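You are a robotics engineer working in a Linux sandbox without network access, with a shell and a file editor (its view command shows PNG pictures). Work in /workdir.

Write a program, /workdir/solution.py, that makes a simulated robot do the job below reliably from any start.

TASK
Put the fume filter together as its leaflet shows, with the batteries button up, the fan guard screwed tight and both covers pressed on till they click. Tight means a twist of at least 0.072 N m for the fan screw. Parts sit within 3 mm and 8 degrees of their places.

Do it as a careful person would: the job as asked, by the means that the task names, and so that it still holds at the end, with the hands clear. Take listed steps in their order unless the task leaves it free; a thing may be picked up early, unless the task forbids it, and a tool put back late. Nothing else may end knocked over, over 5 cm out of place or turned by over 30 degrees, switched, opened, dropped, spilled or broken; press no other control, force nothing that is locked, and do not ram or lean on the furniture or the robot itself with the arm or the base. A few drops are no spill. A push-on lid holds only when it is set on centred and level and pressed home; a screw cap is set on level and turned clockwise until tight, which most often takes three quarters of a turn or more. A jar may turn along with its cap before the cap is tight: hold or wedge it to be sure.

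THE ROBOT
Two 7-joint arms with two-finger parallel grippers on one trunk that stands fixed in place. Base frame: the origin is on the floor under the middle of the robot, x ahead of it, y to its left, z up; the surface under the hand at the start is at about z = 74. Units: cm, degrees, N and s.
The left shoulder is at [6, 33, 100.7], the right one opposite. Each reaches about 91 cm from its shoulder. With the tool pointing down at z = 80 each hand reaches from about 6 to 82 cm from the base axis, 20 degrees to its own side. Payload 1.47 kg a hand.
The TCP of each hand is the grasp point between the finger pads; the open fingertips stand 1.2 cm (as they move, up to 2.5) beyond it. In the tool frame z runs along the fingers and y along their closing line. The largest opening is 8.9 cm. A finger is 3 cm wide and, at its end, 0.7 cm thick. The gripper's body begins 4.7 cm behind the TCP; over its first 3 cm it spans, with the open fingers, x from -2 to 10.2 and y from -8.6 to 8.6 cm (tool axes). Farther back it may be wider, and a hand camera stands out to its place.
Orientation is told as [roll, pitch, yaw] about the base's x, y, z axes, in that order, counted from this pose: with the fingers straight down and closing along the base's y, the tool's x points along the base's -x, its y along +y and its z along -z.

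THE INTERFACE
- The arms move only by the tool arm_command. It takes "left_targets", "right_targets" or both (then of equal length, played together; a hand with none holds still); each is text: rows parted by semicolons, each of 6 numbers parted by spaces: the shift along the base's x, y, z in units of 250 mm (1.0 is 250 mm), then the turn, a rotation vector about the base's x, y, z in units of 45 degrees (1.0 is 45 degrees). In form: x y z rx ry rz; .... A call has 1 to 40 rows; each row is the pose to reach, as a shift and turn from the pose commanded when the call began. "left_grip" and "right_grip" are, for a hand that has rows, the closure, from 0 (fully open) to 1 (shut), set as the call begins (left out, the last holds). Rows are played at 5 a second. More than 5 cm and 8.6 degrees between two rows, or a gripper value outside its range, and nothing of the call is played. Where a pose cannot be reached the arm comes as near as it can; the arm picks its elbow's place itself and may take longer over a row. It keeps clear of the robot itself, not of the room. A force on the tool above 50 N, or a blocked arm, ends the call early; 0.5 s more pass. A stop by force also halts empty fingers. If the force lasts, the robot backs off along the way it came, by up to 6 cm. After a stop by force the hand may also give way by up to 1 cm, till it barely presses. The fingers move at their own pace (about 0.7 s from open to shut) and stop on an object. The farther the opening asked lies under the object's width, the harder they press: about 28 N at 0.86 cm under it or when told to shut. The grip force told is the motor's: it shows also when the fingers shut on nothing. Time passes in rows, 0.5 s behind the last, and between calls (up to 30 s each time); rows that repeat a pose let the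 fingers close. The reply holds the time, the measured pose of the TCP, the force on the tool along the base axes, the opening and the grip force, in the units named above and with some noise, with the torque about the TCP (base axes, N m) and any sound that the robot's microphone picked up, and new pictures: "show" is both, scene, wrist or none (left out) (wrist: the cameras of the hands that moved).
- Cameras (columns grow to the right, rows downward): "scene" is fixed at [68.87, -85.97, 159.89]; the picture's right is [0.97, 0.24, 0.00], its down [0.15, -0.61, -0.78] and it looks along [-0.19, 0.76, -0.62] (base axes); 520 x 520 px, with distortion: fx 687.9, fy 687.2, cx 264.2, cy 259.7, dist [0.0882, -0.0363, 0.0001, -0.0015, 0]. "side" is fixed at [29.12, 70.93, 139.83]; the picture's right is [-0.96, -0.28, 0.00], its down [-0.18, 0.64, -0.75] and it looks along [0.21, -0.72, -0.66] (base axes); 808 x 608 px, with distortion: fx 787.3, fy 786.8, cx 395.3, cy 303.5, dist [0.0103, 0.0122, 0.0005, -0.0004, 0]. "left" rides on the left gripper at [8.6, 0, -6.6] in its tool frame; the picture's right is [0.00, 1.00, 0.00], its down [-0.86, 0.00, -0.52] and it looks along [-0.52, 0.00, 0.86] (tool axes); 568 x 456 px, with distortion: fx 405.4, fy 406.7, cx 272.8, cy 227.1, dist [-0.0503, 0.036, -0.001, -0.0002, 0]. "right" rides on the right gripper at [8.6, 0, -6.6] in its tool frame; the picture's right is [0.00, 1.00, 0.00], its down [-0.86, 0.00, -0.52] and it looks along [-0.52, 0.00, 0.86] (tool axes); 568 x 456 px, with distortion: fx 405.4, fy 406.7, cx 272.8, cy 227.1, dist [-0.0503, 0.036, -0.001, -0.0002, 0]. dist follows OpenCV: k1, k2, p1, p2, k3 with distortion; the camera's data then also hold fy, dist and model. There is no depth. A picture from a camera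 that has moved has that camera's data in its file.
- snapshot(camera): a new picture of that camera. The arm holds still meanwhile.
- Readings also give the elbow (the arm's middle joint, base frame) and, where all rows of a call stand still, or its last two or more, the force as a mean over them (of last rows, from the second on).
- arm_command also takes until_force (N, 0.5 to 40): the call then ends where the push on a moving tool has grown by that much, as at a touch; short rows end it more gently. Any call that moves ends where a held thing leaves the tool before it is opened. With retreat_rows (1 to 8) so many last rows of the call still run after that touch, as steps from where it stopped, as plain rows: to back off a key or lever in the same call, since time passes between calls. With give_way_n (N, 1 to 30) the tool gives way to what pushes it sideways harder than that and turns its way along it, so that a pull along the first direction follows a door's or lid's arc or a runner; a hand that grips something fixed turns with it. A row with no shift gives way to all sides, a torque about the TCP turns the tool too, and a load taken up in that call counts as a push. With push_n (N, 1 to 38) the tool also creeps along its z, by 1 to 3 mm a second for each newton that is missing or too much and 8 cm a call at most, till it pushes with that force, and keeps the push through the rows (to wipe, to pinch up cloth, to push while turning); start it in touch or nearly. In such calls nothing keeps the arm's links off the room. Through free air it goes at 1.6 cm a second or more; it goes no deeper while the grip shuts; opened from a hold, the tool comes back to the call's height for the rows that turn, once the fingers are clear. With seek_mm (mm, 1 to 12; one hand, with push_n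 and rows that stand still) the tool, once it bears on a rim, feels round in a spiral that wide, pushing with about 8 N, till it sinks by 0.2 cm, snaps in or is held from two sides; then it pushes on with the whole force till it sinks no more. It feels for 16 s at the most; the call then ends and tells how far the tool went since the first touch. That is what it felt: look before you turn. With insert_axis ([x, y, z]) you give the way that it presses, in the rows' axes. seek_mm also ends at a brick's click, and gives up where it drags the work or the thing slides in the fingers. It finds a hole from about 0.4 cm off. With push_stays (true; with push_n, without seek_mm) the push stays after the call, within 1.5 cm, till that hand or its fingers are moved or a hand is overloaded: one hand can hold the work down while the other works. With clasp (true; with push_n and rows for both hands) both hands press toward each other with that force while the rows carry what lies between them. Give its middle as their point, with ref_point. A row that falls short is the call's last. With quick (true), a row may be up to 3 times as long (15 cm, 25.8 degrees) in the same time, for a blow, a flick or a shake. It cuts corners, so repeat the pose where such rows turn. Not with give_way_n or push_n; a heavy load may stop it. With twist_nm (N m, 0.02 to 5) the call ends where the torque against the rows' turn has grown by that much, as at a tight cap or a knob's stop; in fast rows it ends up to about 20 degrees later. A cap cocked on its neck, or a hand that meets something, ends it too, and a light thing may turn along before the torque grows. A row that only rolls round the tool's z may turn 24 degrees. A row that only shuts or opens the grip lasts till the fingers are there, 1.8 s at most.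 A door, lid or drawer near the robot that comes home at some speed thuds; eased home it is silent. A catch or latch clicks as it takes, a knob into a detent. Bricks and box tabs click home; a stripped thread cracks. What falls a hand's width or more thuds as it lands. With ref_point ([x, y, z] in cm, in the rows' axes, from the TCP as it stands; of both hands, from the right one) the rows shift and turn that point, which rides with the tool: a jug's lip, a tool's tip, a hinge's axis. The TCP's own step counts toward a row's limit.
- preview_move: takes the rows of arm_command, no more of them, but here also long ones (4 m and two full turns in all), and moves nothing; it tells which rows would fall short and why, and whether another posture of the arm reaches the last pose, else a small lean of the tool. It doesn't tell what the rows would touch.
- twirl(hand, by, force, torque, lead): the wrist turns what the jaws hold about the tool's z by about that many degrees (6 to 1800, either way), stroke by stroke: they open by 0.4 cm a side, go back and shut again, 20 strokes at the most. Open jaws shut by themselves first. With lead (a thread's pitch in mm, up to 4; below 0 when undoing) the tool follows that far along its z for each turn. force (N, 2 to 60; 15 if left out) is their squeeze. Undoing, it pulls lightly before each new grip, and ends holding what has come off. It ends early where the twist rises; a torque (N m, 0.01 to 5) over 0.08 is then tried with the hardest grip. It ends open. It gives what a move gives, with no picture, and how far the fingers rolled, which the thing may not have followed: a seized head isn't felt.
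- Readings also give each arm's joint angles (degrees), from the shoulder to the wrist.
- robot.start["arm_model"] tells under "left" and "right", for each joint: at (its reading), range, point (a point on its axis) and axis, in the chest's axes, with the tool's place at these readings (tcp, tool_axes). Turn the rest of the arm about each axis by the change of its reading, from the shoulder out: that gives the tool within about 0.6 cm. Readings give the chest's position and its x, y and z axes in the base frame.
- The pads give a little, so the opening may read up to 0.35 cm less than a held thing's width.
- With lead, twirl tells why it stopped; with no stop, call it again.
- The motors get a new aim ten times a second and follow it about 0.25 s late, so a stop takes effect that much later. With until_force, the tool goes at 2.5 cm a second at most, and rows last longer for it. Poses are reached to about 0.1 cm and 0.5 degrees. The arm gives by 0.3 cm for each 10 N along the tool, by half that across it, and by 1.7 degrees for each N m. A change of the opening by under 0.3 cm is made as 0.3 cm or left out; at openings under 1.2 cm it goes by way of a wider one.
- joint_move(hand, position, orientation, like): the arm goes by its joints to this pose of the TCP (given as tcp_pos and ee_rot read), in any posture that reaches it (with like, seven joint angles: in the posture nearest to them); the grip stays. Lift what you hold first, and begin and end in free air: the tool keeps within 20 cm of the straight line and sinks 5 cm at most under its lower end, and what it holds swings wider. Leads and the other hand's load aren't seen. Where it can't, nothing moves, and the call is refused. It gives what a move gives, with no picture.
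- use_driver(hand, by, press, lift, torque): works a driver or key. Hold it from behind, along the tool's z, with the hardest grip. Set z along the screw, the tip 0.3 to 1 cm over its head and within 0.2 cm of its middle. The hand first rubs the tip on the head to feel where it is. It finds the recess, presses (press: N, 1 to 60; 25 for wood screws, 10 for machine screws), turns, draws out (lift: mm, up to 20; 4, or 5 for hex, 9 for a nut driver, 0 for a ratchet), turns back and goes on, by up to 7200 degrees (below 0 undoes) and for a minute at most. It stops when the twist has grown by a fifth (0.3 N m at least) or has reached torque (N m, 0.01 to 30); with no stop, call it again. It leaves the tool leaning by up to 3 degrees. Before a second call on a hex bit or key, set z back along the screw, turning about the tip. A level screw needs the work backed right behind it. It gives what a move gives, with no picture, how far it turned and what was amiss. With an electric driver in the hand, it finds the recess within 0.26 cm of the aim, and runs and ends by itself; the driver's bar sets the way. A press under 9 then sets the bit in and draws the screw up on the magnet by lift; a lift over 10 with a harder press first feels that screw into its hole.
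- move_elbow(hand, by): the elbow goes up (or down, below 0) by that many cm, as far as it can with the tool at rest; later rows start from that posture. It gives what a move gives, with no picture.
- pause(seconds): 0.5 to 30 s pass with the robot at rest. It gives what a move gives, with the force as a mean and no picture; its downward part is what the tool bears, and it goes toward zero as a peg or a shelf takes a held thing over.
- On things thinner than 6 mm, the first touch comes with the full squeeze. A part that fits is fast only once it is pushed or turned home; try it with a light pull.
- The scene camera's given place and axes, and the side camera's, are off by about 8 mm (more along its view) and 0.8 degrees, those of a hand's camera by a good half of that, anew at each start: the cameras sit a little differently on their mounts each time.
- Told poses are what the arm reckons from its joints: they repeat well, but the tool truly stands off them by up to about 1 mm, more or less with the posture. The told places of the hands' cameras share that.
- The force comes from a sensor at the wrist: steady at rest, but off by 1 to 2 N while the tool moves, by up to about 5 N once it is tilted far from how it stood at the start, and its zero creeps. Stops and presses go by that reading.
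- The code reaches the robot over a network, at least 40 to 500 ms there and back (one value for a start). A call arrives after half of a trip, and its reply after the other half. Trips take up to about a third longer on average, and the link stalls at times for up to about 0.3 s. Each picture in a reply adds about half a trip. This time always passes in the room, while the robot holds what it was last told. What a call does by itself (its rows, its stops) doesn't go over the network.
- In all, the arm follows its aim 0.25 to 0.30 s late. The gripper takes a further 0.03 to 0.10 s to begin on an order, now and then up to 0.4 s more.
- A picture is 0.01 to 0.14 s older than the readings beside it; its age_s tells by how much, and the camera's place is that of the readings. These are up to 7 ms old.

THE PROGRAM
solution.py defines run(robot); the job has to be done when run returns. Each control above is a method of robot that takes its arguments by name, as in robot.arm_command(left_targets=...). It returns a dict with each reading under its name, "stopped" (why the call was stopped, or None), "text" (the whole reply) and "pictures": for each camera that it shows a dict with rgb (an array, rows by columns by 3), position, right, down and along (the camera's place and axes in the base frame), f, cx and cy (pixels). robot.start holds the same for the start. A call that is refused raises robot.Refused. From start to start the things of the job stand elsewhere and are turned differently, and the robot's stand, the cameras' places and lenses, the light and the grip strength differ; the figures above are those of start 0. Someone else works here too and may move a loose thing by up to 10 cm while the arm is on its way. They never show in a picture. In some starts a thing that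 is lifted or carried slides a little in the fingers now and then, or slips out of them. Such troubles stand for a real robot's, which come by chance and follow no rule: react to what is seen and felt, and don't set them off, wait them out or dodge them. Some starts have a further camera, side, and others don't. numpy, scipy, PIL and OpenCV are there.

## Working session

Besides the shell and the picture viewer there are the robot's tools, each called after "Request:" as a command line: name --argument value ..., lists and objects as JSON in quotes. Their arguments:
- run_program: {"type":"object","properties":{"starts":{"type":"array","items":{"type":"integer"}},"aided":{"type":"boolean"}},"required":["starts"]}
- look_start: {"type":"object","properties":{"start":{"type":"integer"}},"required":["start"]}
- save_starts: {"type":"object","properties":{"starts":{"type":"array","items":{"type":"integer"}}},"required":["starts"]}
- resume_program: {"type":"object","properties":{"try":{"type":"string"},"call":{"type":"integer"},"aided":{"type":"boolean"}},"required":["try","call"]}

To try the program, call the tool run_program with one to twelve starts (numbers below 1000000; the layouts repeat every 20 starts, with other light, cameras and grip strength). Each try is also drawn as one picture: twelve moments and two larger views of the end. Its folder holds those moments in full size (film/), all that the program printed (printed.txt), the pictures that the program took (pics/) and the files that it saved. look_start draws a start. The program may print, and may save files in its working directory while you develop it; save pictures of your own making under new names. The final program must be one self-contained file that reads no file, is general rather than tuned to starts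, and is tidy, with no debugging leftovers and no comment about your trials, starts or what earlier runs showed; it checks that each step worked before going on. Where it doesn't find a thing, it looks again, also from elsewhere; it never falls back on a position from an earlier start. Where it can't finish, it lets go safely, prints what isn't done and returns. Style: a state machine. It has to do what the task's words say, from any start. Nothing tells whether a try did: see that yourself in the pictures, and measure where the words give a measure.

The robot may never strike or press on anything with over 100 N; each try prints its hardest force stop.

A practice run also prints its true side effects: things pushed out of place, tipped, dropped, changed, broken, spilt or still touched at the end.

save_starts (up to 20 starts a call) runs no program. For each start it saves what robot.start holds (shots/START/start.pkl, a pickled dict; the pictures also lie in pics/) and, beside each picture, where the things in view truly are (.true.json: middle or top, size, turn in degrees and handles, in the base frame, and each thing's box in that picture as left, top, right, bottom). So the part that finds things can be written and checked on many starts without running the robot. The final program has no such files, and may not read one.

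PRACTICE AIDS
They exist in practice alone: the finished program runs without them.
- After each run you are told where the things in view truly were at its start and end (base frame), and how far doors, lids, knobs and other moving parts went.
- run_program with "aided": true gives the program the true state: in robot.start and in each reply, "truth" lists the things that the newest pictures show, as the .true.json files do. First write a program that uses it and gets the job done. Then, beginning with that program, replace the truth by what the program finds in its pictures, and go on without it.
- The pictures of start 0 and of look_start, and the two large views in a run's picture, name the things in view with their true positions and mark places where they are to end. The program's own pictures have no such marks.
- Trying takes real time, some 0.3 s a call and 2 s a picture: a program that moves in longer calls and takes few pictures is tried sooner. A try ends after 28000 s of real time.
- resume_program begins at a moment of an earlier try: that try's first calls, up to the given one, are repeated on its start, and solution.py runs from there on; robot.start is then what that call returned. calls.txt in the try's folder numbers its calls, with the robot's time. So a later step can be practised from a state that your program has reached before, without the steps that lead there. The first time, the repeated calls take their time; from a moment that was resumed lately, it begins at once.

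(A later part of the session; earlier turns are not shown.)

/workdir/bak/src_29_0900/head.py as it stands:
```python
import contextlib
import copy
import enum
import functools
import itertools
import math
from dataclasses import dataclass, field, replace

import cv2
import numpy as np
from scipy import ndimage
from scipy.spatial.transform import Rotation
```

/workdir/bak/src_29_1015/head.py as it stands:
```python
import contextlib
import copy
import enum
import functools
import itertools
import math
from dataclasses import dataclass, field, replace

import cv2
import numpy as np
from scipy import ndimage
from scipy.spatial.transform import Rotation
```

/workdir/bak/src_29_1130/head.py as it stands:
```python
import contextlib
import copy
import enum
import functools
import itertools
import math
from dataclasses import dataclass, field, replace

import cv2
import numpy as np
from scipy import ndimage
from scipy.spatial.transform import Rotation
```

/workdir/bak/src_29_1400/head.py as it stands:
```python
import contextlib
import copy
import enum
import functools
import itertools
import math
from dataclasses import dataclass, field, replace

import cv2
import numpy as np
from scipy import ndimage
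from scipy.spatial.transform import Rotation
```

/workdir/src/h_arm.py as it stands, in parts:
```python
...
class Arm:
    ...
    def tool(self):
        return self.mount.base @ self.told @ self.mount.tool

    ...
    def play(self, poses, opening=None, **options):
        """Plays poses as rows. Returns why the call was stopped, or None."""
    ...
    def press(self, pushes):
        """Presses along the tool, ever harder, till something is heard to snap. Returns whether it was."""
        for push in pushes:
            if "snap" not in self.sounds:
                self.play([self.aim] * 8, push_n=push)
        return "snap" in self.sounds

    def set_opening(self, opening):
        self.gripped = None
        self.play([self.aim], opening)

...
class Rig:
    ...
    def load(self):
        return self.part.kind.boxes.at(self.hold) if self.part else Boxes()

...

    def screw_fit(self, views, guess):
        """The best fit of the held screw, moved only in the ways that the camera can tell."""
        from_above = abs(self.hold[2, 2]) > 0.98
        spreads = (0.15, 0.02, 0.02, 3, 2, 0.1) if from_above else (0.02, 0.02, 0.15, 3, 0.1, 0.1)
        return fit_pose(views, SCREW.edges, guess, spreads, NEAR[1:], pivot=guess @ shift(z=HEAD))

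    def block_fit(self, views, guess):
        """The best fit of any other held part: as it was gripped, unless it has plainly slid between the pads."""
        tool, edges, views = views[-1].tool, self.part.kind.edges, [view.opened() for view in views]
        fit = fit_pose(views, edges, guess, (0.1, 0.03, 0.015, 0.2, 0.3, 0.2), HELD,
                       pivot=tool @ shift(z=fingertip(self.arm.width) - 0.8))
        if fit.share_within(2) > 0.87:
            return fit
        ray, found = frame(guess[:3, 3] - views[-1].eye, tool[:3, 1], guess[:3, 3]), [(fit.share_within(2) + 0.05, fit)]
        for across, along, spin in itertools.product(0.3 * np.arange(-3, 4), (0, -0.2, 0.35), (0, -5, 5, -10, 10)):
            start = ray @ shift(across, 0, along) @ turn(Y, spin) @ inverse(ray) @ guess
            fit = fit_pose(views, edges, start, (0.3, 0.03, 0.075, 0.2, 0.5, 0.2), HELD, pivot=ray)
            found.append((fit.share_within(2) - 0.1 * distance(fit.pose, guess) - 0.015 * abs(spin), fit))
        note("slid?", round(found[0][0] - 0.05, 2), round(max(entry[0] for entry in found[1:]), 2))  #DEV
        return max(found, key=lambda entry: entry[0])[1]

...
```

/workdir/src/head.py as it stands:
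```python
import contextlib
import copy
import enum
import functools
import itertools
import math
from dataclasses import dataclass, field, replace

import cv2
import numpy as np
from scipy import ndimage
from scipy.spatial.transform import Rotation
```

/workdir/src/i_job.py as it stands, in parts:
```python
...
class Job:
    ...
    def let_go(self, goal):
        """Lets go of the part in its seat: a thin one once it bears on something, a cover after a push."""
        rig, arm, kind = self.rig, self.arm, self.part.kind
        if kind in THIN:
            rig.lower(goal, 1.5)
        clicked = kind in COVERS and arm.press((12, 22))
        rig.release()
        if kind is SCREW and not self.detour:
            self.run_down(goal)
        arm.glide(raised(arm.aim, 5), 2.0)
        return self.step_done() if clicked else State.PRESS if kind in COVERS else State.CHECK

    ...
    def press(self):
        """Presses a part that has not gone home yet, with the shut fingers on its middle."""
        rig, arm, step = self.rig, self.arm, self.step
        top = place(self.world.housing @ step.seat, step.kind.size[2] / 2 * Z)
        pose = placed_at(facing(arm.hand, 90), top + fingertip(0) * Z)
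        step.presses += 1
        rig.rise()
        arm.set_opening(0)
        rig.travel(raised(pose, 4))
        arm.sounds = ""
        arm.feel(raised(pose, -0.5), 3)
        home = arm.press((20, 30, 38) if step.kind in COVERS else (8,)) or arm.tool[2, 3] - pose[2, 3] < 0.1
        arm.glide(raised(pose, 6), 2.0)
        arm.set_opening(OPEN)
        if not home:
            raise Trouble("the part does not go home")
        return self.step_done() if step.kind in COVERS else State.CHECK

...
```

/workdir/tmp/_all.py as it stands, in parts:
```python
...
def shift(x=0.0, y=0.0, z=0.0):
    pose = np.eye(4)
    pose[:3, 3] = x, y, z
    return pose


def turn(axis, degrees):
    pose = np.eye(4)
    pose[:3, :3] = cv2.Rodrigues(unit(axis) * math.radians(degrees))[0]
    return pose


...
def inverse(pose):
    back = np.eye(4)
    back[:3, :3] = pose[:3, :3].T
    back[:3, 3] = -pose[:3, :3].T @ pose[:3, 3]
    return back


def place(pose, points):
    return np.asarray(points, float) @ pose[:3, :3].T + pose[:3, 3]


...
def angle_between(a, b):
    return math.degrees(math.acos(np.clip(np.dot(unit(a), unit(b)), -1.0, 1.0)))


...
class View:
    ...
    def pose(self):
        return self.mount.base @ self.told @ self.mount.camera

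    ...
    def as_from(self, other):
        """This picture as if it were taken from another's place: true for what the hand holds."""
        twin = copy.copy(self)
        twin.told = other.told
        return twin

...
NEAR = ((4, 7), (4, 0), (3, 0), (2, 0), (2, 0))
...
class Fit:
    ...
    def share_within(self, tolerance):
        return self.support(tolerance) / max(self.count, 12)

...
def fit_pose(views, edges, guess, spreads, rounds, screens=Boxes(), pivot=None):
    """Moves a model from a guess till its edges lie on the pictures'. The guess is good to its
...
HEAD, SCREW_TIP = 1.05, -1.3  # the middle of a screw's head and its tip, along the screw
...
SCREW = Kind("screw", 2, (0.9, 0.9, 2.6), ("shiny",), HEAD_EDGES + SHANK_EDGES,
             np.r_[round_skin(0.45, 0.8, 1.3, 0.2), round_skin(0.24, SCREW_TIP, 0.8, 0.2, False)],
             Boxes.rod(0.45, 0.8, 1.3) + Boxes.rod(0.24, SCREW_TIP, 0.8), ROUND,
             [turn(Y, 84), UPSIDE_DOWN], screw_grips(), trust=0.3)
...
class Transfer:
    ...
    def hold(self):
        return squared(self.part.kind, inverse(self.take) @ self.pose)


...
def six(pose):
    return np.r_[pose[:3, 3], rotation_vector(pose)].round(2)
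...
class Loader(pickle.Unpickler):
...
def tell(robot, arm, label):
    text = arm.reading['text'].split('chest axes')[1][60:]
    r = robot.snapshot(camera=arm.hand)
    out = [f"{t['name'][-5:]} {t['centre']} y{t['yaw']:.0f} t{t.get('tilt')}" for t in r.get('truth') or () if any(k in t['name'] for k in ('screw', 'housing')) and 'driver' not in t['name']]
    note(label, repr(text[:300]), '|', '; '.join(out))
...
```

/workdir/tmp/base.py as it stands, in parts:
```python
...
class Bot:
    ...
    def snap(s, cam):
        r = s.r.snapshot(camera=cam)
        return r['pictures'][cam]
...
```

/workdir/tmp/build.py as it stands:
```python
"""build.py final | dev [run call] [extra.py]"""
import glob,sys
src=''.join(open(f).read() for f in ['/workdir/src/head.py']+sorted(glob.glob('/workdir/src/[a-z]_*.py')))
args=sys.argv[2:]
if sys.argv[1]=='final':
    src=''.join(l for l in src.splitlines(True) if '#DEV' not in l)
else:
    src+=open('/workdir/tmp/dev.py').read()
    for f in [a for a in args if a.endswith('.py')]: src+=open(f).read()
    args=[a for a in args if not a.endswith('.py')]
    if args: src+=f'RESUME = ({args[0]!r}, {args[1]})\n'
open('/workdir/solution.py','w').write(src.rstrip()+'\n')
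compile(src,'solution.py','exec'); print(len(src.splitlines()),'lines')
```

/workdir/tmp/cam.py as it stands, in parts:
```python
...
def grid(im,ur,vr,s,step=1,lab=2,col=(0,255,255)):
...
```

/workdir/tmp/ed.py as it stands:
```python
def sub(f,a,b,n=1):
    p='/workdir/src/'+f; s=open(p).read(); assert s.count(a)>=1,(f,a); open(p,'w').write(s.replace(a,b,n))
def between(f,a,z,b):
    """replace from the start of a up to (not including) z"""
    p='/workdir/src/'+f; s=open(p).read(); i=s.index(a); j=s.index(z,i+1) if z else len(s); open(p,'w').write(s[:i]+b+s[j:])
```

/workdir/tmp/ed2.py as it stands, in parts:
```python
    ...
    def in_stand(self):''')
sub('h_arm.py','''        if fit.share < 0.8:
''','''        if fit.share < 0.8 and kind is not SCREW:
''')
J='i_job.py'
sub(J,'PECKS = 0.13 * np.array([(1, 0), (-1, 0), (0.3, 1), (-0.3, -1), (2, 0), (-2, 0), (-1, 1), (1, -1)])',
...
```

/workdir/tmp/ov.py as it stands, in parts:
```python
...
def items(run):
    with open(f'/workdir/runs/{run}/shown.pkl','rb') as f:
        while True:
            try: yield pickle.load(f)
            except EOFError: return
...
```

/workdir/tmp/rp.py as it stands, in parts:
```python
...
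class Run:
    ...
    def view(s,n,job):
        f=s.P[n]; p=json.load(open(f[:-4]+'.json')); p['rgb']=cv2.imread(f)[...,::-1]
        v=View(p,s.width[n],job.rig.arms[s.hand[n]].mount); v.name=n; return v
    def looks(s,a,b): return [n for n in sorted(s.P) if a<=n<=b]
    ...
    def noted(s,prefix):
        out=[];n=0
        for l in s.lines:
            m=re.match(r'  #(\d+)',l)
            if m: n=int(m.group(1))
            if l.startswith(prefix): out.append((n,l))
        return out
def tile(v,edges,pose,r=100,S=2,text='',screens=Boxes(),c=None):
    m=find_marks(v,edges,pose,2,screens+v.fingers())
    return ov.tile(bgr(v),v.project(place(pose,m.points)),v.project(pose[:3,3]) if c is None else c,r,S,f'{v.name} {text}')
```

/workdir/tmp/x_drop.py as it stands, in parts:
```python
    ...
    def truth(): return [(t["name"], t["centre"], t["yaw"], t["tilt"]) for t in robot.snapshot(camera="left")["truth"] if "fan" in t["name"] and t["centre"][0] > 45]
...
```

```bash
cd /workdir/tmp; grep -n "== " ../runs/045_start45/log.txt | tail -5 | cut -c1-80; n=$(grep "== PRESS" ../runs/045_start45/log.txt | sed 's/.*@\([0-9]*\).*/\1/'); ./lg 045_start45 $((n-10)) $((n+9)) | cut -c1-150; n=$(grep "== PRESS" ../runs/045_start54/log.txt | sed 's/.*@\([0-9]*\).*/\1/'); ./lg 045_start54 $((n-8)) $((n+7)) | cut -c1-150
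```

```text
809:== TAKE @513 green cover setbacks=0 cpu=66 wall=2178
823:== FIT @523 green cover setbacks=0 cpu=67 wall=2201
866:== PRESS @554 green cover setbacks=0 cpu=67 wall=2377
876:== PLAN @563  setbacks=0 cpu=68 wall=2415
877:== FINISH @563  setbacks=0 cpu=68 wall=2415
 #544 l n=1 {uf: 4} p=[61.25 10.04 83.68] r=[-0.3 1.2 90.0] f=[0.0 0.6 0.4] w=5.45
 #545 l n=1 {uf: 4} p=[61.17 10.03 83.37] r=[-0.4 1.7 90.0] f=[0.0 0.5 0.1] w=5.45
aimed [-0.02 -0.01 2.07 -0.22 -0.05 -0.24]
 #546 l n=9 {uf: 3} p=[61.17 10.03 82.86] r=[-0.4 1.7 90.0] f=[0.0 0.8 0.5] w=5.45
 #547 l n=7 {uf: 3} p=[61.22 10.03 81.6] r=[-0.4 1.7 90.0] f=[-0.3 0.7 0.9] w=5.45 row 7: TOUCH
 #548 l n=3 {uf: 3} p=[61.23 10.0 81.62] r=[-0.8 1.5 90.5] f=[-0.3 1.2 0.9] w=5.45 row 3: TOUCH
lowered [ 0.05 -0.03 0.32 -0.02 -0.45 0.27]
 #549 look left
 #550 l n=1 {'push_n': 8 'seek_mm': 2.5} p=[61.15 9.66 81.37] r=[-1.8 0.7 90.7] f=[0.6 1.2 0.3] w=5.45 row 1: it sank and bears again or is held from 
sought [ 0. -0.35 0.07 0.79 -1.45 0.49] : it sank and bears again or is held from two sides; the commanded pose is now the measured one
 #551 l n=8 {'push_n': 12} p=[61.23 9.61 81.34] r=[-1.9 0.7 90.7] f=[-2.7 2.2 10.8] w=5.45
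 #552 l n=8 {'push_n': 22} p=[61.28 9.6 81.31] r=[-1.9 0.7 90.5] f=[-8.5 4.8 22.0] w=5.45
 #553 l n=1 {'grip': 0.297} p=[61.26 9.6 81.37] r=[-1.9 0.7 90.5] f=[-0.1 1.0 0.4] w=6.29
 #554 l n=3 p=[61.15 9.64 84.94] r=[-1.9 0.7 90.5] f=[0.1 0.5 0.5] w=6.29
== PRESS @554 green cover setbacks=0 cpu=67 wall=2377
 #555 l n=1 {'grip': 1.0} p=[61.16 9.61 84.94] r=[-1.9 0.7 90.8] f=[0.2 1.2 0.2] w=0.0
 #556 l joint_mov n=1 p=[61.2 10.25 87.35] r=[0.0 0.1 89.9] f=[-0.2 0.6 0.5] w=0.0
 #557 l n=9 {uf: 3} p=[61.2 10.21 83.42] r=[0.1 0.0 89.9] f=[-0.1 0.6 1.5] w=0.0 row 9: TOUCH
 #558 l n=2 {uf: 3} p=[61.23 10.19 83.43] r=[0.1 0.0 89.9] f=[-0.2 1.0 1.1] w=0.0 row 2: TOUCH
 #559 l n=8 {'push_n': 20} p=[61.37 10.17 83.36] r=[-0.4 0.2 89.8] f=[-6.7 4.3 19.5] w=0.0
 #560 l n=8 {'push_n': 30} p=[61.39 10.16 83.34] r=[-0.5 0.2 89.7] f=[-12.0 6.5 29.2] w=0.0
 #561 l n=8 {'push_n': 38} p=[61.31 10.18 83.22] r=[-0.4 0.1 89.8] f=[-18.7 9.3 38.2] w=0.0 {'heard': 'snap'}
 #562 l n=4 p=[61.02 10.23 86.95] r=[0.2 -0.1 90.3] f=[-0.2 0.7 -0.1] w=0.0
 #563 l n=1 {'grip': 0.0} p=[61.04 10.23 86.96] r=[0.2 -0.1 90.3] f=[-0.1 0.4 0.3] w=8.88
== PLAN @563 setbacks=0 cpu=68 wall=2415
== FINISH @563 setbacks=0 cpu=68 wall=2415
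 #712 r n=1 {uf: 4} p=[61.32 9.68 83.81] r=[-0.1 -0.6 -89.9] f=[-0.2 -1.4 -0.2] w=5.71
 #713 r n=1 {uf: 4} p=[61.47 9.62 83.52] r=[0.3 -0.3 -90.4] f=[0.1 -0.9 0.4] w=5.71
aimed [ 0.07 -0.04 2.16 0.1 -0.26 -0.18]
 #714 r n=8 {uf: 3} p=[61.47 9.63 83.11] r=[0.3 -0.3 -90.4] f=[-0.1 -1.1 0.5] w=5.71
 #715 r n=7 {uf: 3} p=[61.5 9.65 81.45] r=[0.3 -0.3 -90.4] f=[0.2 -1.0 1.3] w=5.71 row 7: TOUCH
 #716 r n=2 {uf: 3} p=[61.46 9.63 81.44] r=[0.1 0.1 -89.9] f=[0.1 -1.1 1.3] w=5.71 row 2: TOUCH
lowered [ 0.06 -0.02 0.08 0.5 -0.06 0.32]
 #717 r n=8 {'push_n': 12} p=[61.54 9.66 81.42] r=[0.3 0.2 -89.9] f=[-2.6 -3.4 11.9] w=5.71
 #718 r n=8 {'push_n': 22} p=[61.59 9.73 81.43] r=[0.4 0.3 -90.1] f=[-5.9 -6.2 21.3] w=5.71
 #719 r n=1 {'grip': 0.268} p=[61.69 9.79 81.36] r=[0.3 0.3 -90.1] f=[0.0 -1.3 0.7] w=6.56
 #720 r n=3 p=[61.44 9.64 84.64] r=[-0.2 0.0 -90.1] f=[0.1 -1.4 0.1] w=6.56
== PRESS @720 blue cover setbacks=0 cpu=297 wall=2495
 #721 r n=1 {'grip': 1.0} p=[61.44 9.66 84.67] r=[-0.2 0.0 -90.1] f=[0.0 -1.0 0.6] w=0.0
 #722 r joint_mov n=1 p=[61.41 9.64 87.32] r=[-0.2 0.0 -90.1] f=[0.3 -1.0 0.8] w=0.0
 #723 r n=9 {uf: 3} p=[61.4 9.65 83.45] r=[-0.2 0.0 -90.1] f=[0.3 -1.2 1.8] w=0.0 row 9: TOUCH
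 #724 r n=2 {uf: 3} p=[61.41 9.66 83.45] r=[-0.2 0.0 -90.1] f=[0.0 -1.2 1.5] w=0.0 row 2: TOUCH
 #725 r n=8 {'push_n': 20} p=[61.46 9.7 83.36] r=[0.5 0.2 -90.1] f=[-7.8 -7.2 20.6] w=0.0
 #726 r n=8 {'push_n': 30} p=[61.45 9.7 83.27] r=[0.5 0.3 -90.1] f=[-12.2 -10.9 29.1] w=0.0 {'heard': 'snap'}
 #727 r n=4 p=[61.36 9.61 87.08] r=[-0.5 -0.2 -90.1] f=[-0.5 -1.2 0.2] w=0.0
```

```bash
cd /workdir; cat > solution.py <<'E'
def run(robot):
    def go(n, **k):
        try:
            r = robot.arm_command(left_targets=";".join(["0 0 0 0 0 0"] * n), **k)
        except robot.Refused as e:
            print("refused", k, str(e)[:200]); return None
        print(k, r["left_tcp_pos"], r["left_ee_rot"], r["left_force"], r["left_wrist_torque"], r.get("heard"), (r["stopped"] or "")[:80])
        return r
    for p in (8, 11, 14, 17, 20, 23, 26, 30, 34):
        r = go(6, push_n=p, give_way_n=2)
        if r is None or r.get("heard"): break
E
```

```text
(no output)
```

Request:
resume_program --try "045_start45" --call 558

```text
start 45: the program ran to its end; ended at 1391 s after 7 calls; force stops 0; side effects: fume battery cover is still touched; picture: runs/047_start45/film.png
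truly, at the start (base frame, cm): green battery middle [36.1, 10.5, 74.9], turned -90.0 degrees; green battery middle [42.7, 28.6, 77.5], turned 99.0 degrees; yellow dust filter middle [55.5, 29.0, 77.5], turned -90.0 degrees; carbon cartridge middle [52.6, 20.6, 77.5], turned 71.0 degrees; carbon cartridge middle [69.3, 17.6, 77.5], turned 94.0 degrees; filter fan middle [67.6, -14.6, 75.6], turned -168.0 degrees; fan guard middle [64.6, -29.6, 75.3], turned -114.0 degrees; fan screw middle [54.8, 6.5, 75.2], turned -121.0 degrees; fan screw middle [46.6, 6.3, 75.2], turned -126.0 degrees; green battery cover middle [66.9, 27.7, 76.1], turned -94.0 degrees; blue cartridge cover middle [40.8, 20.3, 76.1], turned -174.0 degrees; stubby screwdriver middle [52.0, -23.6, 79.7], turned 95.0 degrees; fume filter parts board middle [56.0, 2.5, 75.9], turned -90.0 degrees; fume filter housing middle [61.5, 2.5, 76.9], turned -90.0 degrees
truly, at the end (base frame, cm): green battery middle [60.2, 9.8, 77.9], turned -37.0 degrees; green battery middle [62.6, 9.8, 77.9], turned 101.0 degrees; yellow dust filter middle [61.4, 6.8, 77.9], turned -90.0 degrees; carbon cartridge middle [61.4, 2.7, 77.9], turned 90.0 degrees; carbon cartridge middle [61.4, 4.9, 77.9], turned 90.0 degrees; filter fan middle [61.4, -3.1, 79.2], turned -89.0 degrees; fan guard middle [61.4, -3.1, 79.8], turned -89.0 degrees; fan screw middle [58.7, -3.1, 79.4], turned 5.0 degrees; fan screw middle [64.1, -3.1, 79.4], turned 66.0 degrees; green battery cover middle [61.4, 9.8, 79.7], turned -90.0 degrees; blue cartridge cover middle [61.4, 4.5, 79.7], turned 90.0 degrees; fume filter housing middle [61.4, 2.4, 76.9], turned -90.0 degrees; fume filter parts board middle [55.8, 2.4, 75.9], turned -90.0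 degrees; fume filter leaflet middle [86.1, 2.7, 87.3], turned -91.0 degrees; stubby screwdriver middle [51.6, -23.9, 79.7], turned 93.0 degrees; teal work t-shirt middle [89.9, 41.6, 78.1], its own corners (two of the hem, then the upper outer ends) [[94.3, 55.1, 74.2], [91.7, 41.5, 74.1], [82.2, 50.2, 74.3], [97.7, 48.5, 74.1]], the middle of its top edge [89.0, 27.6, 74.9], 13% lying open
{'push_n': 8, 'give_way_n': 2} [61.26, 10.19, 83.38] [-0.2, 0.1, 89.8] [-1.5, 1.3, 7.5] [-0.08, 0.01, 0.01] None 
{'push_n': 11, 'give_way_n': 2} [61.27, 10.19, 83.37] [-0.4, 0.2, 89.9] [-1.5, 1.8, 10.2] [-0.07, 0.02, 0.0] None 
{'push_n': 14, 'give_way_n': 2} [61.26, 10.19, 83.36] [-0.6, 0.3, 89.9] [-1.4, 1.6, 13.4] [-0.07, 0.03, 0.01] None 
{'push_n': 17, 'give_way_n': 2} [61.24, 10.21, 83.34] [-0.8, 0.4, 89.9] [-0.3, 0.9, 15.1] [-0.12, -0.02, 0.01] None 
{'push_n': 20, 'give_way_n': 2} [61.26, 10.21, 83.33] [-0.9, 0.4, 89.8] [-2.5, 1.9, 19.6] [-0.08, 0.03, -0.02] None 
{'push_n': 23, 'give_way_n': 2} [61.25, 10.22, 83.32] [-1.1, 0.6, 89.8] [-2.5, 1.8, 22.9] [-0.11, 0.04, -0.02] None 
{'push_n': 26, 'give_way_n': 2} [61.21, 10.21, 83.27] [-1.4, 0.5, 89.8] [-1.4, 0.9, 25.2] [-0.03, -0.04, 0.01] snap
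```

```bash
cd /workdir; sed -i 's/for p in (8, 11, 14, 17, 20, 23, 26, 30, 34)/for p in (12, 22, 28, 34)/; s/go(6,/go(8,/' solution.py; cat >> solution.py <<'E'
    go(2); go(2, left_grip=0.25)
    r = robot.arm_command(left_targets="0 0 0.1 0 0 0;0 0 0.2 0 0 0"); print(r["left_tcp_pos"])
E
```

```text
(no output)
```

Request:
resume_program --try "045_start45" --call 548

```text
start 45: the program ran to its end; ended at 1358 s after 6 calls; force stops 0; side effects: none; picture: runs/048_start45/film.png
truly, at the start (base frame, cm): green battery middle [36.1, 10.5, 74.9], turned -90.0 degrees; green battery middle [42.7, 28.6, 77.5], turned 99.0 degrees; yellow dust filter middle [55.5, 29.0, 77.5], turned -90.0 degrees; carbon cartridge middle [52.6, 20.6, 77.5], turned 71.0 degrees; carbon cartridge middle [69.3, 17.6, 77.5], turned 94.0 degrees; filter fan middle [67.6, -14.6, 75.6], turned -168.0 degrees; fan guard middle [64.6, -29.6, 75.3], turned -114.0 degrees; fan screw middle [54.8, 6.5, 75.2], turned -121.0 degrees; fan screw middle [46.6, 6.3, 75.2], turned -126.0 degrees; green battery cover middle [66.9, 27.7, 76.1], turned -94.0 degrees; blue cartridge cover middle [40.8, 20.3, 76.1], turned -174.0 degrees; stubby screwdriver middle [52.0, -23.6, 79.7], turned 95.0 degrees; fume filter parts board middle [56.0, 2.5, 75.9], turned -90.0 degrees; fume filter housing middle [61.5, 2.5, 76.9], turned -90.0 degrees
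truly, at the end (base frame, cm): green battery middle [60.1, 9.9, 77.9], turned -37.0 degrees; green battery middle [62.5, 9.9, 77.9], turned 102.0 degrees; yellow dust filter middle [61.3, 6.9, 77.9], turned -90.0 degrees; carbon cartridge middle [61.3, 2.7, 77.9], turned 90.0 degrees; carbon cartridge middle [61.3, 5.0, 77.9], turned 90.0 degrees; filter fan middle [61.3, -3.0, 79.2], turned -89.0 degrees; fan guard middle [61.3, -3.0, 79.8], turned -89.0 degrees; fan screw middle [58.6, -3.0, 79.4], turned 5.0 degrees; fan screw middle [64.0, -3.0, 79.4], turned 66.0 degrees; green battery cover middle [61.3, 9.9, 79.7], turned -90.0 degrees; blue cartridge cover middle [61.3, 4.6, 79.7], turned 90.0 degrees; fume filter housing middle [61.3, 2.5, 76.9], turned -90.0 degrees; fume filter parts board middle [55.8, 2.4, 75.9], turned -90.0 degrees; fume filter leaflet middle [86.1, 2.7, 87.3], turned -91.0 degrees; stubby screwdriver middle [51.6, -23.8, 79.7], turned 93.0 degrees; teal work t-shirt middle [89.9, 41.6, 78.1], its own corners (two of the hem, then the upper outer ends) [[94.3, 55.1, 74.2], [91.7, 41.5, 74.1], [82.2, 50.2, 74.3], [97.7, 48.5, 74.1]], the middle of its top edge [89.0, 27.6, 74.9], 13% lying open
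{'push_n': 12, 'give_way_n': 2} [61.28, 9.99, 81.58] [-0.1, 2.3, 90.3] [-1.9, 2.5, 11.0] [-0.22, 0.05, -0.01] None 
{'push_n': 22, 'give_way_n': 2} [61.32, 10.0, 81.56] [-0.1, 3.1, 90.2] [-2.9, 3.3, 22.6] [-0.34, 0.07, -0.02] None 
{'push_n': 28, 'give_way_n': 2} [61.3, 9.77, 80.88] [0.0, 2.2, 90.1] [-2.0, 1.0, 26.8] [-0.31, 0.05, -0.17] snap 
{} [61.31, 9.77, 80.88] [0.0, 2.1, 90.1] [-1.9, 1.1, 26.7] [-0.31, 0.06, -0.15] None 
{'left_grip': 0.25} [61.3, 9.77, 80.89] [0.0, 2.1, 90.0] [-0.2, 0.9, 0.4] [-0.12, -0.04, 0.01] None 
[60.5, 10.11, 83.71]
```

```bash
cd /workdir; cp solution.py tmp/push_exp.py; python3 tmp/build.py final; grep -n "needed = 1.07" src/f_search.py; grep -n "distance(found\[0\], other" src/f_search.py; cd tmp; python3 - <<'E'
from rp import *
T=[]
for name in ('046_start49','045_start39','045_start41','046_start43'):
    R=Run(name)
    for n,l in R.noted('hold screw '):
        if float(l.split()[-2])<0.37:
            print(name,n,l)
            for k,label,pts,c,*_ in ov.items(name):
                if k==n and label=='hold':
                    im=cv2.imread(R.P[n]); T.append(ov.tile(im,pts,c,55,2.3,f'{name[9:]} {n}'))
                    p=R.looks(n-3,n-1)[-1]; T.append(ov.tile(cv2.imread(R.P[p]),np.zeros((0,2)),c,55,2.3,f'{p}'))
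T=T[::2]+T[1::2]
ov.grid(T)
E
```

```text
2591 lines
367:            needed = 1.07 - 0.06 * len(views)  # the fewer the views, the more plainly they have to show it
419:        if found and other and found[1] > 0.4 and distance(found[0], other[0]) > 5:
046_start49 648 hold screw [-0.02 -0.02  3.3 ] [0.88 0.46 0.  ] [ 0.   -0.02 -0.  ] 0.28 104
046_start49 794 hold screw [-0.09 -0.02  3.24] [ 0.83 -2.04  0.  ] [-0.05 -0.02 -0.  ] 0.33 102
045_start39 387 hold screw [-0.49  0.04  3.07] [-1.6   0.01  1.27] [-0.    0.04  0.  ] 0.3 94
045_start41 399 hold screw [-0.2  -0.03  2.  ] [ 0.12 -0.08 -0.84] [-0.01 -0.03 -0.  ] 0.34 120
046_start43 401 hold screw [-0.33  0.    2.15] [ 0.15  0.   -1.36] [-0.04  0.   -0.01] 0.36 120
```

View /workdir/tmp/m.png

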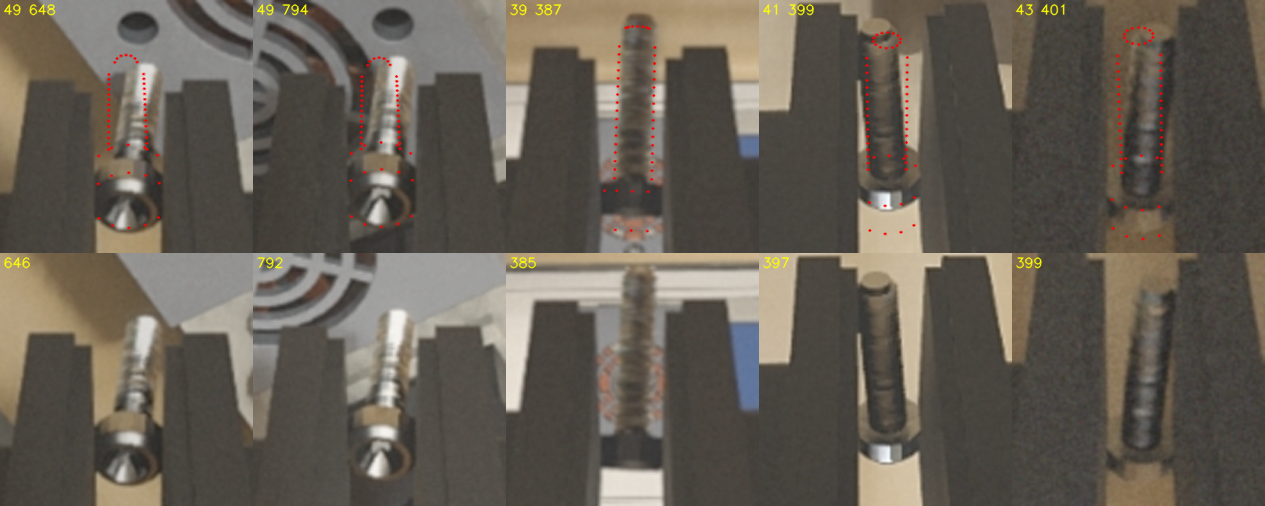

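```bash
cd /workdir/tmp; python3 - <<'E'
from ed import *
between('h_arm.py','    def screw_fit','    def block_fit','''    def screw_fit(self, views, guess):
        """The best fit of the held screw, moved only in the ways that the camera can tell."""
        from_above, head, found = abs(self.hold[2, 2]) > 0.98, guess @ shift(z=HEAD), []
        spreads = (0.15, 0.02, 0.02, 3, 2, 0.1) if from_above else (0.02, 0.02, 0.15, 3, 0.1, 0.1)
        for lean, along in itertools.product((0, -6, 6, -12, 12), (0, -0.2, 0.2)):
            start = head @ shift(*along * (X if from_above else Z)) @ turn(X, lean) @ shift(z=-HEAD)
            fit = fit_pose(views, SCREW.edges, start, spreads, NEAR[1:], pivot=head)
            found.append((fit.share_within(1.3) - 0.004 * abs(lean) - 0.4 * abs(along), fit))
        return max(found, key=lambda entry: entry[0])[1]

''')
sub('h_arm.py','''        """Presses along the tool, ever harder, till something is heard to snap. Returns whether it was."""
        for push in pushes:
            if "snap" not in self.sounds:
                self.play([self.aim] * 8, push_n=push)
        return''','''        """Presses straight along the tool, ever harder, till something is heard to snap, and eases off.
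        Returns whether it snapped."""
        if "snap" not in self.sounds:
            for push in pushes:
                if "snap" not in self.sounds:
                    self.play([self.aim] * 8, push_n=push, give_way_n=2)
            self.play([self.aim] * 8, push_n=2, give_way_n=1)
        return''')
sub('i_job.py','arm.press((12, 22))','arm.press((12, 22, 28))')
E
cat > s_d.py <<'E'
from rp import *
T=[]
for name in sorted(os.listdir('../runs')):
    if name[:3] not in ('045','046'): continue
    R=Run(name)
    for n,l in R.noted('hold screw '):
        st=[x for x in R.states if x[0]<=n][-1]
        job=Loader(io.BytesIO(st[2])).load(); rig=job.rig
        if not rig.part: continue
        p=R.looks(n-3,n-1)[-1]; v=R.view(n,job); a=R.view(p,job).as_from(v); g=v.tool@rig.hold
        fa=abs(rig.hold[2,2])>0.98
        old=fit_pose([a,v],SCREW.edges,g,(0.15,0.02,0.02,3,2,0.1) if fa else (0.02,0.02,0.15,3,0.1,0.1),NEAR[1:],pivot=g@shift(z=HEAD))
        new=rig.screw_fit([a,v],g)
        tip=lambda f: place(inverse(v.tool)@f.pose,SCREW_TIP*Z)
        d=tip(new)-tip(old)
        if np.abs(d).max()>.04 or new.share<.5:
            print(name,n,st[1],fa,round(old.share,2),round(new.share,2),d.round(2),six(inverse(g)@new.pose)[3:])
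            T.append(tile(v,SCREW.edges,new.pose,55,2.3,name[9:]))
ov.grid(T)
E
OMP_NUM_THREADS=1 timeout 500 python3 s_d.py
```

```text
045_start39 353 SET_DOWN False 0.74 0.85 [0.26 0.01 0.03] [1.39 0.01 0.  ]
045_start39 387 FIT False 0.3 0.51 [0.1  0.01 0.12] [1.87 0.   0.  ]
045_start41 399 SET_DOWN False 0.34 0.76 [-0.04 -0.11  0.  ] [-4.47  0.   -0.  ]
046_start43 401 SET_DOWN False 0.36 0.7 [0.05 0.2  0.01] [4.31 0.   0.  ]
046_start46 307 FIT False 0.44 0.6 [-0.09  0.34 -0.14] [11.69  0.   -0.  ]
046_start49 648 RECOVER True 0.28 0.7 [-0.14  0.26 -0.01] [ 5.38 -0.87  0.05]
046_start49 653 FIT True 0.44 0.63 [-0.03  0.19 -0.01] [ 4.8  -0.93  0.05]
046_start49 794 FIT True 0.33 0.69 [ 0.02  0.24 -0.01] [ 4.94 -1.33  0.07]
046_start51 290 FIT False 0.56 0.67 [ 0.08 -0.01  0.14] [-0.83  0.01 -0.  ]
046_start52 289 FIT True 0.69 0.78 [0.22 0.   0.01] [ 1.05 -1.61  0.  ]
046_start52 336 SET_DOWN False 0.58 0.68 [0.13 0.1  0.02] [ 5.26 -0.01 -0.  ]
046_start56 341 SET_DOWN False 0.45 0.47 [-0.24  0.01 -0.03] [ 0.98 -0.01 -0.  ]
```

View /workdir/tmp/m.png

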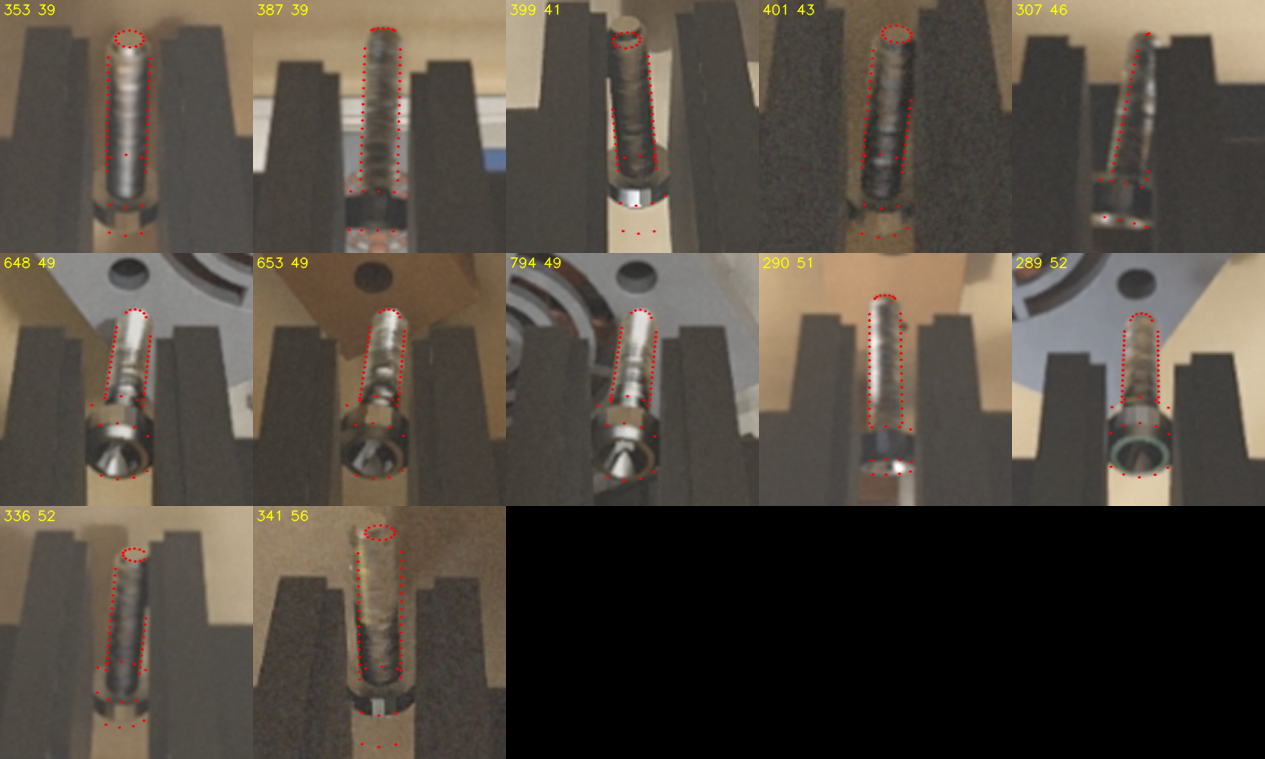

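```bash
cd /workdir/tmp; ./lg 046_start52 286 304 n | cut -c1-130 | grep -E "hold|aimed|lowered|peck"; cat > s_e.py <<'E'
from rp import *
for name in sorted(os.listdir('../runs')):
    if name[:3] not in ('045','046'): continue
    R=Run(name); TR={}
    with open(f'../runs/{name}/truth.pkl','rb') as f:
        while True:
            try: n,t=pickle.load(f); TR[n]=t
            except EOFError: break
    for n,l in R.noted('hold screw '):
        st=[x for x in R.states if x[0]<n][-1]
        job=Loader(io.BytesIO(st[2])).load(); rig=job.rig
        if not rig.part or abs(rig.hold[2,2])<.98: continue
        p=R.looks(n-3,n-1)[-1]; v=R.view(n,job); a=R.view(p,job).as_from(v); g=v.tool@rig.hold
        old=fit_pose([a,v],SCREW.edges,g,(0.15,0.02,0.02,3,2,0.1),NEAR[1:],pivot=g@shift(z=HEAD)); new=rig.screw_fit([a,v],g)
        ts=[t for t in TR.get(n,[]) if t['name']=='fan screw' and np.linalg.norm(np.array(t['centre'])-g[:3,3])<2]
        hs=[t for t in TR.get(n,[]) if 'housing' in t['name']]
        if not ts or not hs: continue
        off=np.r_[np.array(hs[0]['centre'][:2])-job.world.housing[:2,3],0]
        e=lambda f:(v.tool[:3,:3].T@(f.pose[:3,3]+off-ts[0]['centre']))[:2].round(2)
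        print(name[4:],n,'old',e(old),'new',e(new),'tilt',ts[0].get('tilt'),round(angle_between(new.pose[:3,2],Z),1))
E
OMP_NUM_THREADS=1 timeout 500 python3 s_e.py; cd ..; cp tmp/push_exp.py solution.py; sed -i 's/    go(2); go(2, left_grip=0.25)/    go(8, push_n=2, give_way_n=1); go(1, left_grip=0.3)/' solution.py
```

```text
hold screw [-0.02 0.02 3.24] [-0.94 -0.36 -0. ] [-0.04 0.02 -0. ] 0.69 104
aimed [ 0.03 -0. 2.05 0.23 -0.11 -0.19]
lowered [ 0.03 -0.01 1.49 0.23 -0.11 -0.19]
peck [-0.07 0.1 2.08 -0.23 0.09 -0.19]
lowered [-0.06 0.15 1.89 -0.28 0.17 0.31]
start39 417 old [0.08 0.07] new [0.08 0.07] tilt 3 3.2
start39 518 old [-0.   -0.53] new [-0.   -0.53] tilt 0 1.9
start41 366 old [-0.08  0.04] new [-0.08  0.04] tilt 2 2.4
start41 463 old [-0.08  0.02] new [-0.08  0.02] tilt 3 2.8
start45 337 old [-0.02  0.04] new [-0.02  0.04] tilt 0 0.7
start45 429 old [ 0.21 -0.04] new [ 0.21 -0.04] tilt 2 1.5
start54 432 old [0.13 0.29] new [0.13 0.29] tilt 0 1.4
start54 636 old [ 0.12 -0.12] new [ 0.12 -0.12] tilt 0 0.8
start43 295 old [-0.02 -0.03] new [-0.02 -0.03] tilt 2 1.9
start43 461 old [ 0.09 -0.  ] new [ 0.09 -0.  ] tilt 4 3.8
start46 337 old [ 0.05 -0.01] new [ 0.05 -0.01] tilt 7 1.6
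start46 431 old [-0.06 -0.02] new [-0.06 -0.02] tilt 1 2.1
start49 648 old [ 0.08 -0.08] new [-0.03  0.04] tilt 5 5.3
start49 653 old [ 0.01 -0.04] new [-0.    0.05] tilt 5 4.7
start49 674 old [-0.05  0.08] new [-0.05  0.08] tilt 3 3.3
start49 794 old [-0.01 -0.15] new [-0.   -0.04] tilt 5 4.8
start51 336 old [-0.06 -0.1 ] new [-0.06 -0.1 ] tilt 1 2.0
start51 464 old [0.07 0.1 ] new [0.07 0.1 ] tilt 1 1.9
start52 289 old [-0.16 -0.04] new [ 0.09 -0.04] tilt 2 2.1
start52 415 old [ 0.05 -0.04] new [ 0.05 -0.04] tilt 4 1.4
start56 397 old [0.01 0.02] new [0.01 0.02] tilt 3 3.3
start56 492 old [-0.01  0.03] new [-0.01  0.03] tilt 3 3.2
start57 356 old [-0.06 -0.  ] new [-0.06 -0.  ] tilt 1 2.3
start57 446 old [-0.07  0.07] new [-0.07  0.07] tilt 3 3.5
start58 376 old [0.02 0.07] new [0.02 0.07] tilt 0 1.8
start58 470 old [-0.02 -0.01] new [-0.02 -0.01] tilt 0 2.2
```

Request:
resume_program --try "045_start45" --call 548

```text
start 45: the program ran to its end; ended at 1358 s after 6 calls; force stops 0; side effects: none; picture: runs/049_start45/film.png
truly, at the start (base frame, cm): green battery middle [36.1, 10.5, 74.9], turned -90.0 degrees; green battery middle [42.7, 28.6, 77.5], turned 99.0 degrees; yellow dust filter middle [55.5, 29.0, 77.5], turned -90.0 degrees; carbon cartridge middle [52.6, 20.6, 77.5], turned 71.0 degrees; carbon cartridge middle [69.3, 17.6, 77.5], turned 94.0 degrees; filter fan middle [67.6, -14.6, 75.6], turned -168.0 degrees; fan guard middle [64.6, -29.6, 75.3], turned -114.0 degrees; fan screw middle [54.8, 6.5, 75.2], turned -121.0 degrees; fan screw middle [46.6, 6.3, 75.2], turned -126.0 degrees; green battery cover middle [66.9, 27.7, 76.1], turned -94.0 degrees; blue cartridge cover middle [40.8, 20.3, 76.1], turned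 -174.0 degrees; stubby screwdriver middle [52.0, -23.6, 79.7], turned 95.0 degrees; fume filter parts board middle [56.0, 2.5, 75.9], turned -90.0 degrees; fume filter housing middle [61.5, 2.5, 76.9], turned -90.0 degrees
truly, at the end (base frame, cm): filter fan middle [61.1, -2.9, 79.2], turned -89.0 degrees; fan guard middle [61.1, -3.0, 79.8], turned -88.0 degrees; fan screw middle [58.4, -3.0, 79.4], turned 5.0 degrees; fan screw middle [63.8, -2.9, 79.4], turned 66.0 degrees; green battery cover middle [61.0, 10.0, 79.7], turned -90.0 degrees; blue cartridge cover middle [61.1, 4.7, 79.7], turned 90.0 degrees; fume filter housing middle [61.1, 2.6, 76.9], turned -90.0 degrees; fume filter parts board middle [55.6, 2.5, 75.9], turned -90.0 degrees; fume filter leaflet middle [86.1, 2.7, 87.3], turned -91.0 degrees; stubby screwdriver middle [51.5, -23.8, 79.7], turned 93.0 degrees; teal work t-shirt middle [89.9, 41.6, 78.1], its own corners (two of the hem, then the upper outer ends) [[94.3, 55.1, 74.2], [91.7, 41.5, 74.1], [82.2, 50.2, 74.3], [97.7, 48.5, 74.1]], the middle of its top edge [89.0, 27.6, 74.9], 13% lying open
{'push_n': 12, 'give_way_n': 2} [61.28, 9.99, 81.58] [-0.1, 2.3, 90.3] [-1.9, 2.5, 11.0] [-0.22, 0.05, -0.01] None 
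{'push_n': 22, 'give_way_n': 2} [61.32, 10.0, 81.56] [-0.1, 3.1, 90.2] [-2.9, 3.3, 22.6] [-0.34, 0.07, -0.02] None 
{'push_n': 28, 'give_way_n': 2} [61.3, 9.77, 80.88] [0.0, 2.2, 90.1] [-2.0, 1.0, 26.8] [-0.31, 0.05, -0.17] snap 
{'push_n': 2, 'give_way_n': 1} [61.05, 9.87, 80.86] [0.0, 2.1, 90.4] [2.3, 0.1, 1.4] [-0.36, -0.08, -0.26] None 
{'left_grip': 0.3} [60.98, 9.95, 80.72] [0.1, 1.6, 90.9] [-0.2, 0.7, 0.2] [-0.08, -0.05, 0.0] None 
[60.98, 9.96, 85.76]
```

```bash
cd /workdir; python3 tmp/build.py final
```

```text
2598 lines
```

```bash
cd /workdir/tmp; python3 - <<'E'
from ed import *
between('h_arm.py','''        if "snap" not in self.sounds:
            for push''','    def set_opening','''        if "snap" in self.sounds:
            return True
        for push in pushes:
            self.play([self.aim] * 8, push_n=push, give_way_n=2)
            if "snap" in self.sounds:
                break
        for less in (push / 2, 2):
            self.play([self.aim] * 8, push_n=less, give_way_n=1)
        return "snap" in self.sounds

''')
sub('i_job.py','arm.tool[2, 3] - pose[2, 3] < 0.1\n','arm.tool[2, 3] - pose[2, 3] < 0.15\n')
E
for r in 046_start58 046_start43 046_start51; do n=$(grep -B30 "^TROUBLE" ../runs/$r/log.txt | grep -o "^  #[0-9]*" | tail -1 | tr -d ' #'); echo "--- $r $n"; ./lg $r $((n-12)) $((n+1)) | cut -c1-170 | grep -E "plan|sight|at take|TROUBLE|grip|==|hold" ; done; ./lg 046_start58 330 380 n | cut -c1-170 | grep -E "plan|TROUBLE|==|inspect|hold "
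```

```text
--- 046_start58 309
holder [ 0.06 -0.07 -0. -0. 0. 0.2 ] 0.96 94
 #299 r n=1 {'grip': 0.696} p=[52.93 -16.16 85.06] r=[-0.1 31.1 -90.1] f=[0.5 0.1 -0.9] w=2.67
sight [ 0. -0.15 0. -0. -0. -0.75] 0.58
sight [-0.03 0.02 0. 0. -0. 1. ] 0.86
at take [ 0.02 -0.01 -0. 0.37 -0. 0.11]
 #308 r n=1 {'grip': 1.0} p=[43.32 -18.72 77.72] r=[-0.5 46.0 -145.4] f=[0.1 -0.6 -1.0] w=0.87
== FIT @309 screw setbacks=0 cpu=53 wall=764
TROUBLE the arm finds no way
== RECOVER @309 screw setbacks=1 cpu=53 wall=764
== SET_DOWN @310 screw setbacks=1 cpu=55 wall=768
--- 046_start43 360
holder [ 0.12 0.18 -0. -0. 0. 0.27] 0.98 90
 #350 r n=1 {'grip': 0.696} p=[47.78 -21.04 85.13] r=[-0.1 31.2 -90.1] f=[-0.2 0.1 -0.1] w=2.68
sight [ 0. -0.04 -0. 0. 0. 3.25] 0.77
sight [ 0. -0.15 -0. -0. -0. 6.25] -0.43
at take [-0.01 -0.04 0.05 -0.04 -0.3 0.22]
 #359 r n=1 {'grip': 1.0} p=[44.47 -4.07 77.61] r=[-0.4 55.7 -87.4] f=[-0.2 0.3 -0.4] w=0.0
 #360 r n=1 {'grip': 0.696} p=[44.49 -4.08 77.61] r=[-0.3 55.7 -86.9] f=[0.1 0.2 -0.1] w=2.68
TROUBLE the fingers missed the part
== RECOVER @360 screw setbacks=1.5 cpu=83 wall=1129
--- 046_start51 366
 #355 r n=1 {'grip': 0.696} p=[28.02 -49.96 105.02] r=[-0.1 0.0 -60.1] f=[0.2 -0.2 -0.1] w=2.69
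sight [-0.15 0.07 -0. 0. 0. 4. ] 0.89
sight [-0.4 -0.22 0. -0. 0. 3.75] -0.41
at take [-0.09 0.04 -0.04 -0.11 -0. -0.01]
 #365 r n=1 {'grip': 1.0} p=[67.81 -6.14 77.46] r=[0.1 0.0 120.2] f=[0.6 -0.4 -0.3] w=0.0
 #366 r n=1 {'grip': 0.696} p=[67.81 -6.13 77.47] r=[0.1 0.0 120.2] f=[0.2 -0.3 0.0] w=2.69
TROUBLE the fingers missed the part
== RECOVER @366 screw setbacks=1 cpu=112 wall=1112
inspect screw (([ 5.93 -12. -3.24 65.56 64.36 -72.81]) (0.88))
== PLAN @332 screw setbacks=1.5 cpu=57 wall=819
plan screw right FIT rack tilt 28 w 0.9 2.7 cost 1.08 [ 5.93 -12. -3.24 65.56 64.36 -72.81] [ 14.8 -8.5 -1.75 -0. 0. -90. ]
== TAKE @332 screw setbacks=1.5 cpu=57 wall=820
== FIT @348 screw setbacks=1.5 cpu=58 wall=853
hold screw [-0.65 0.04 3.22] [-1.66 0.02 0.87] [0.02 0.04 0.04] 0.64 100
== CHECK @360 screw setbacks=1.5 cpu=58 wall=882
== PLAN @361 screw setbacks=2.0 cpu=58 wall=883
plan screw left FIT tilt 0 w 0.9 2.7 cost 1.24 [ 14.91 -8.53 -2.3 -0. 0. 150. ] [ 5.5 2.7 1.2 -0. 0. 150. ]
== TAKE @361 screw setbacks=2.0 cpu=59 wall=884
== FIT @372 screw setbacks=2.0 cpu=60 wall=903
hold screw [-0.19 -0. 3.24] [ 0.22 -1.59 0. ] [-0.13 -0. -0. ] 0.77 92
```

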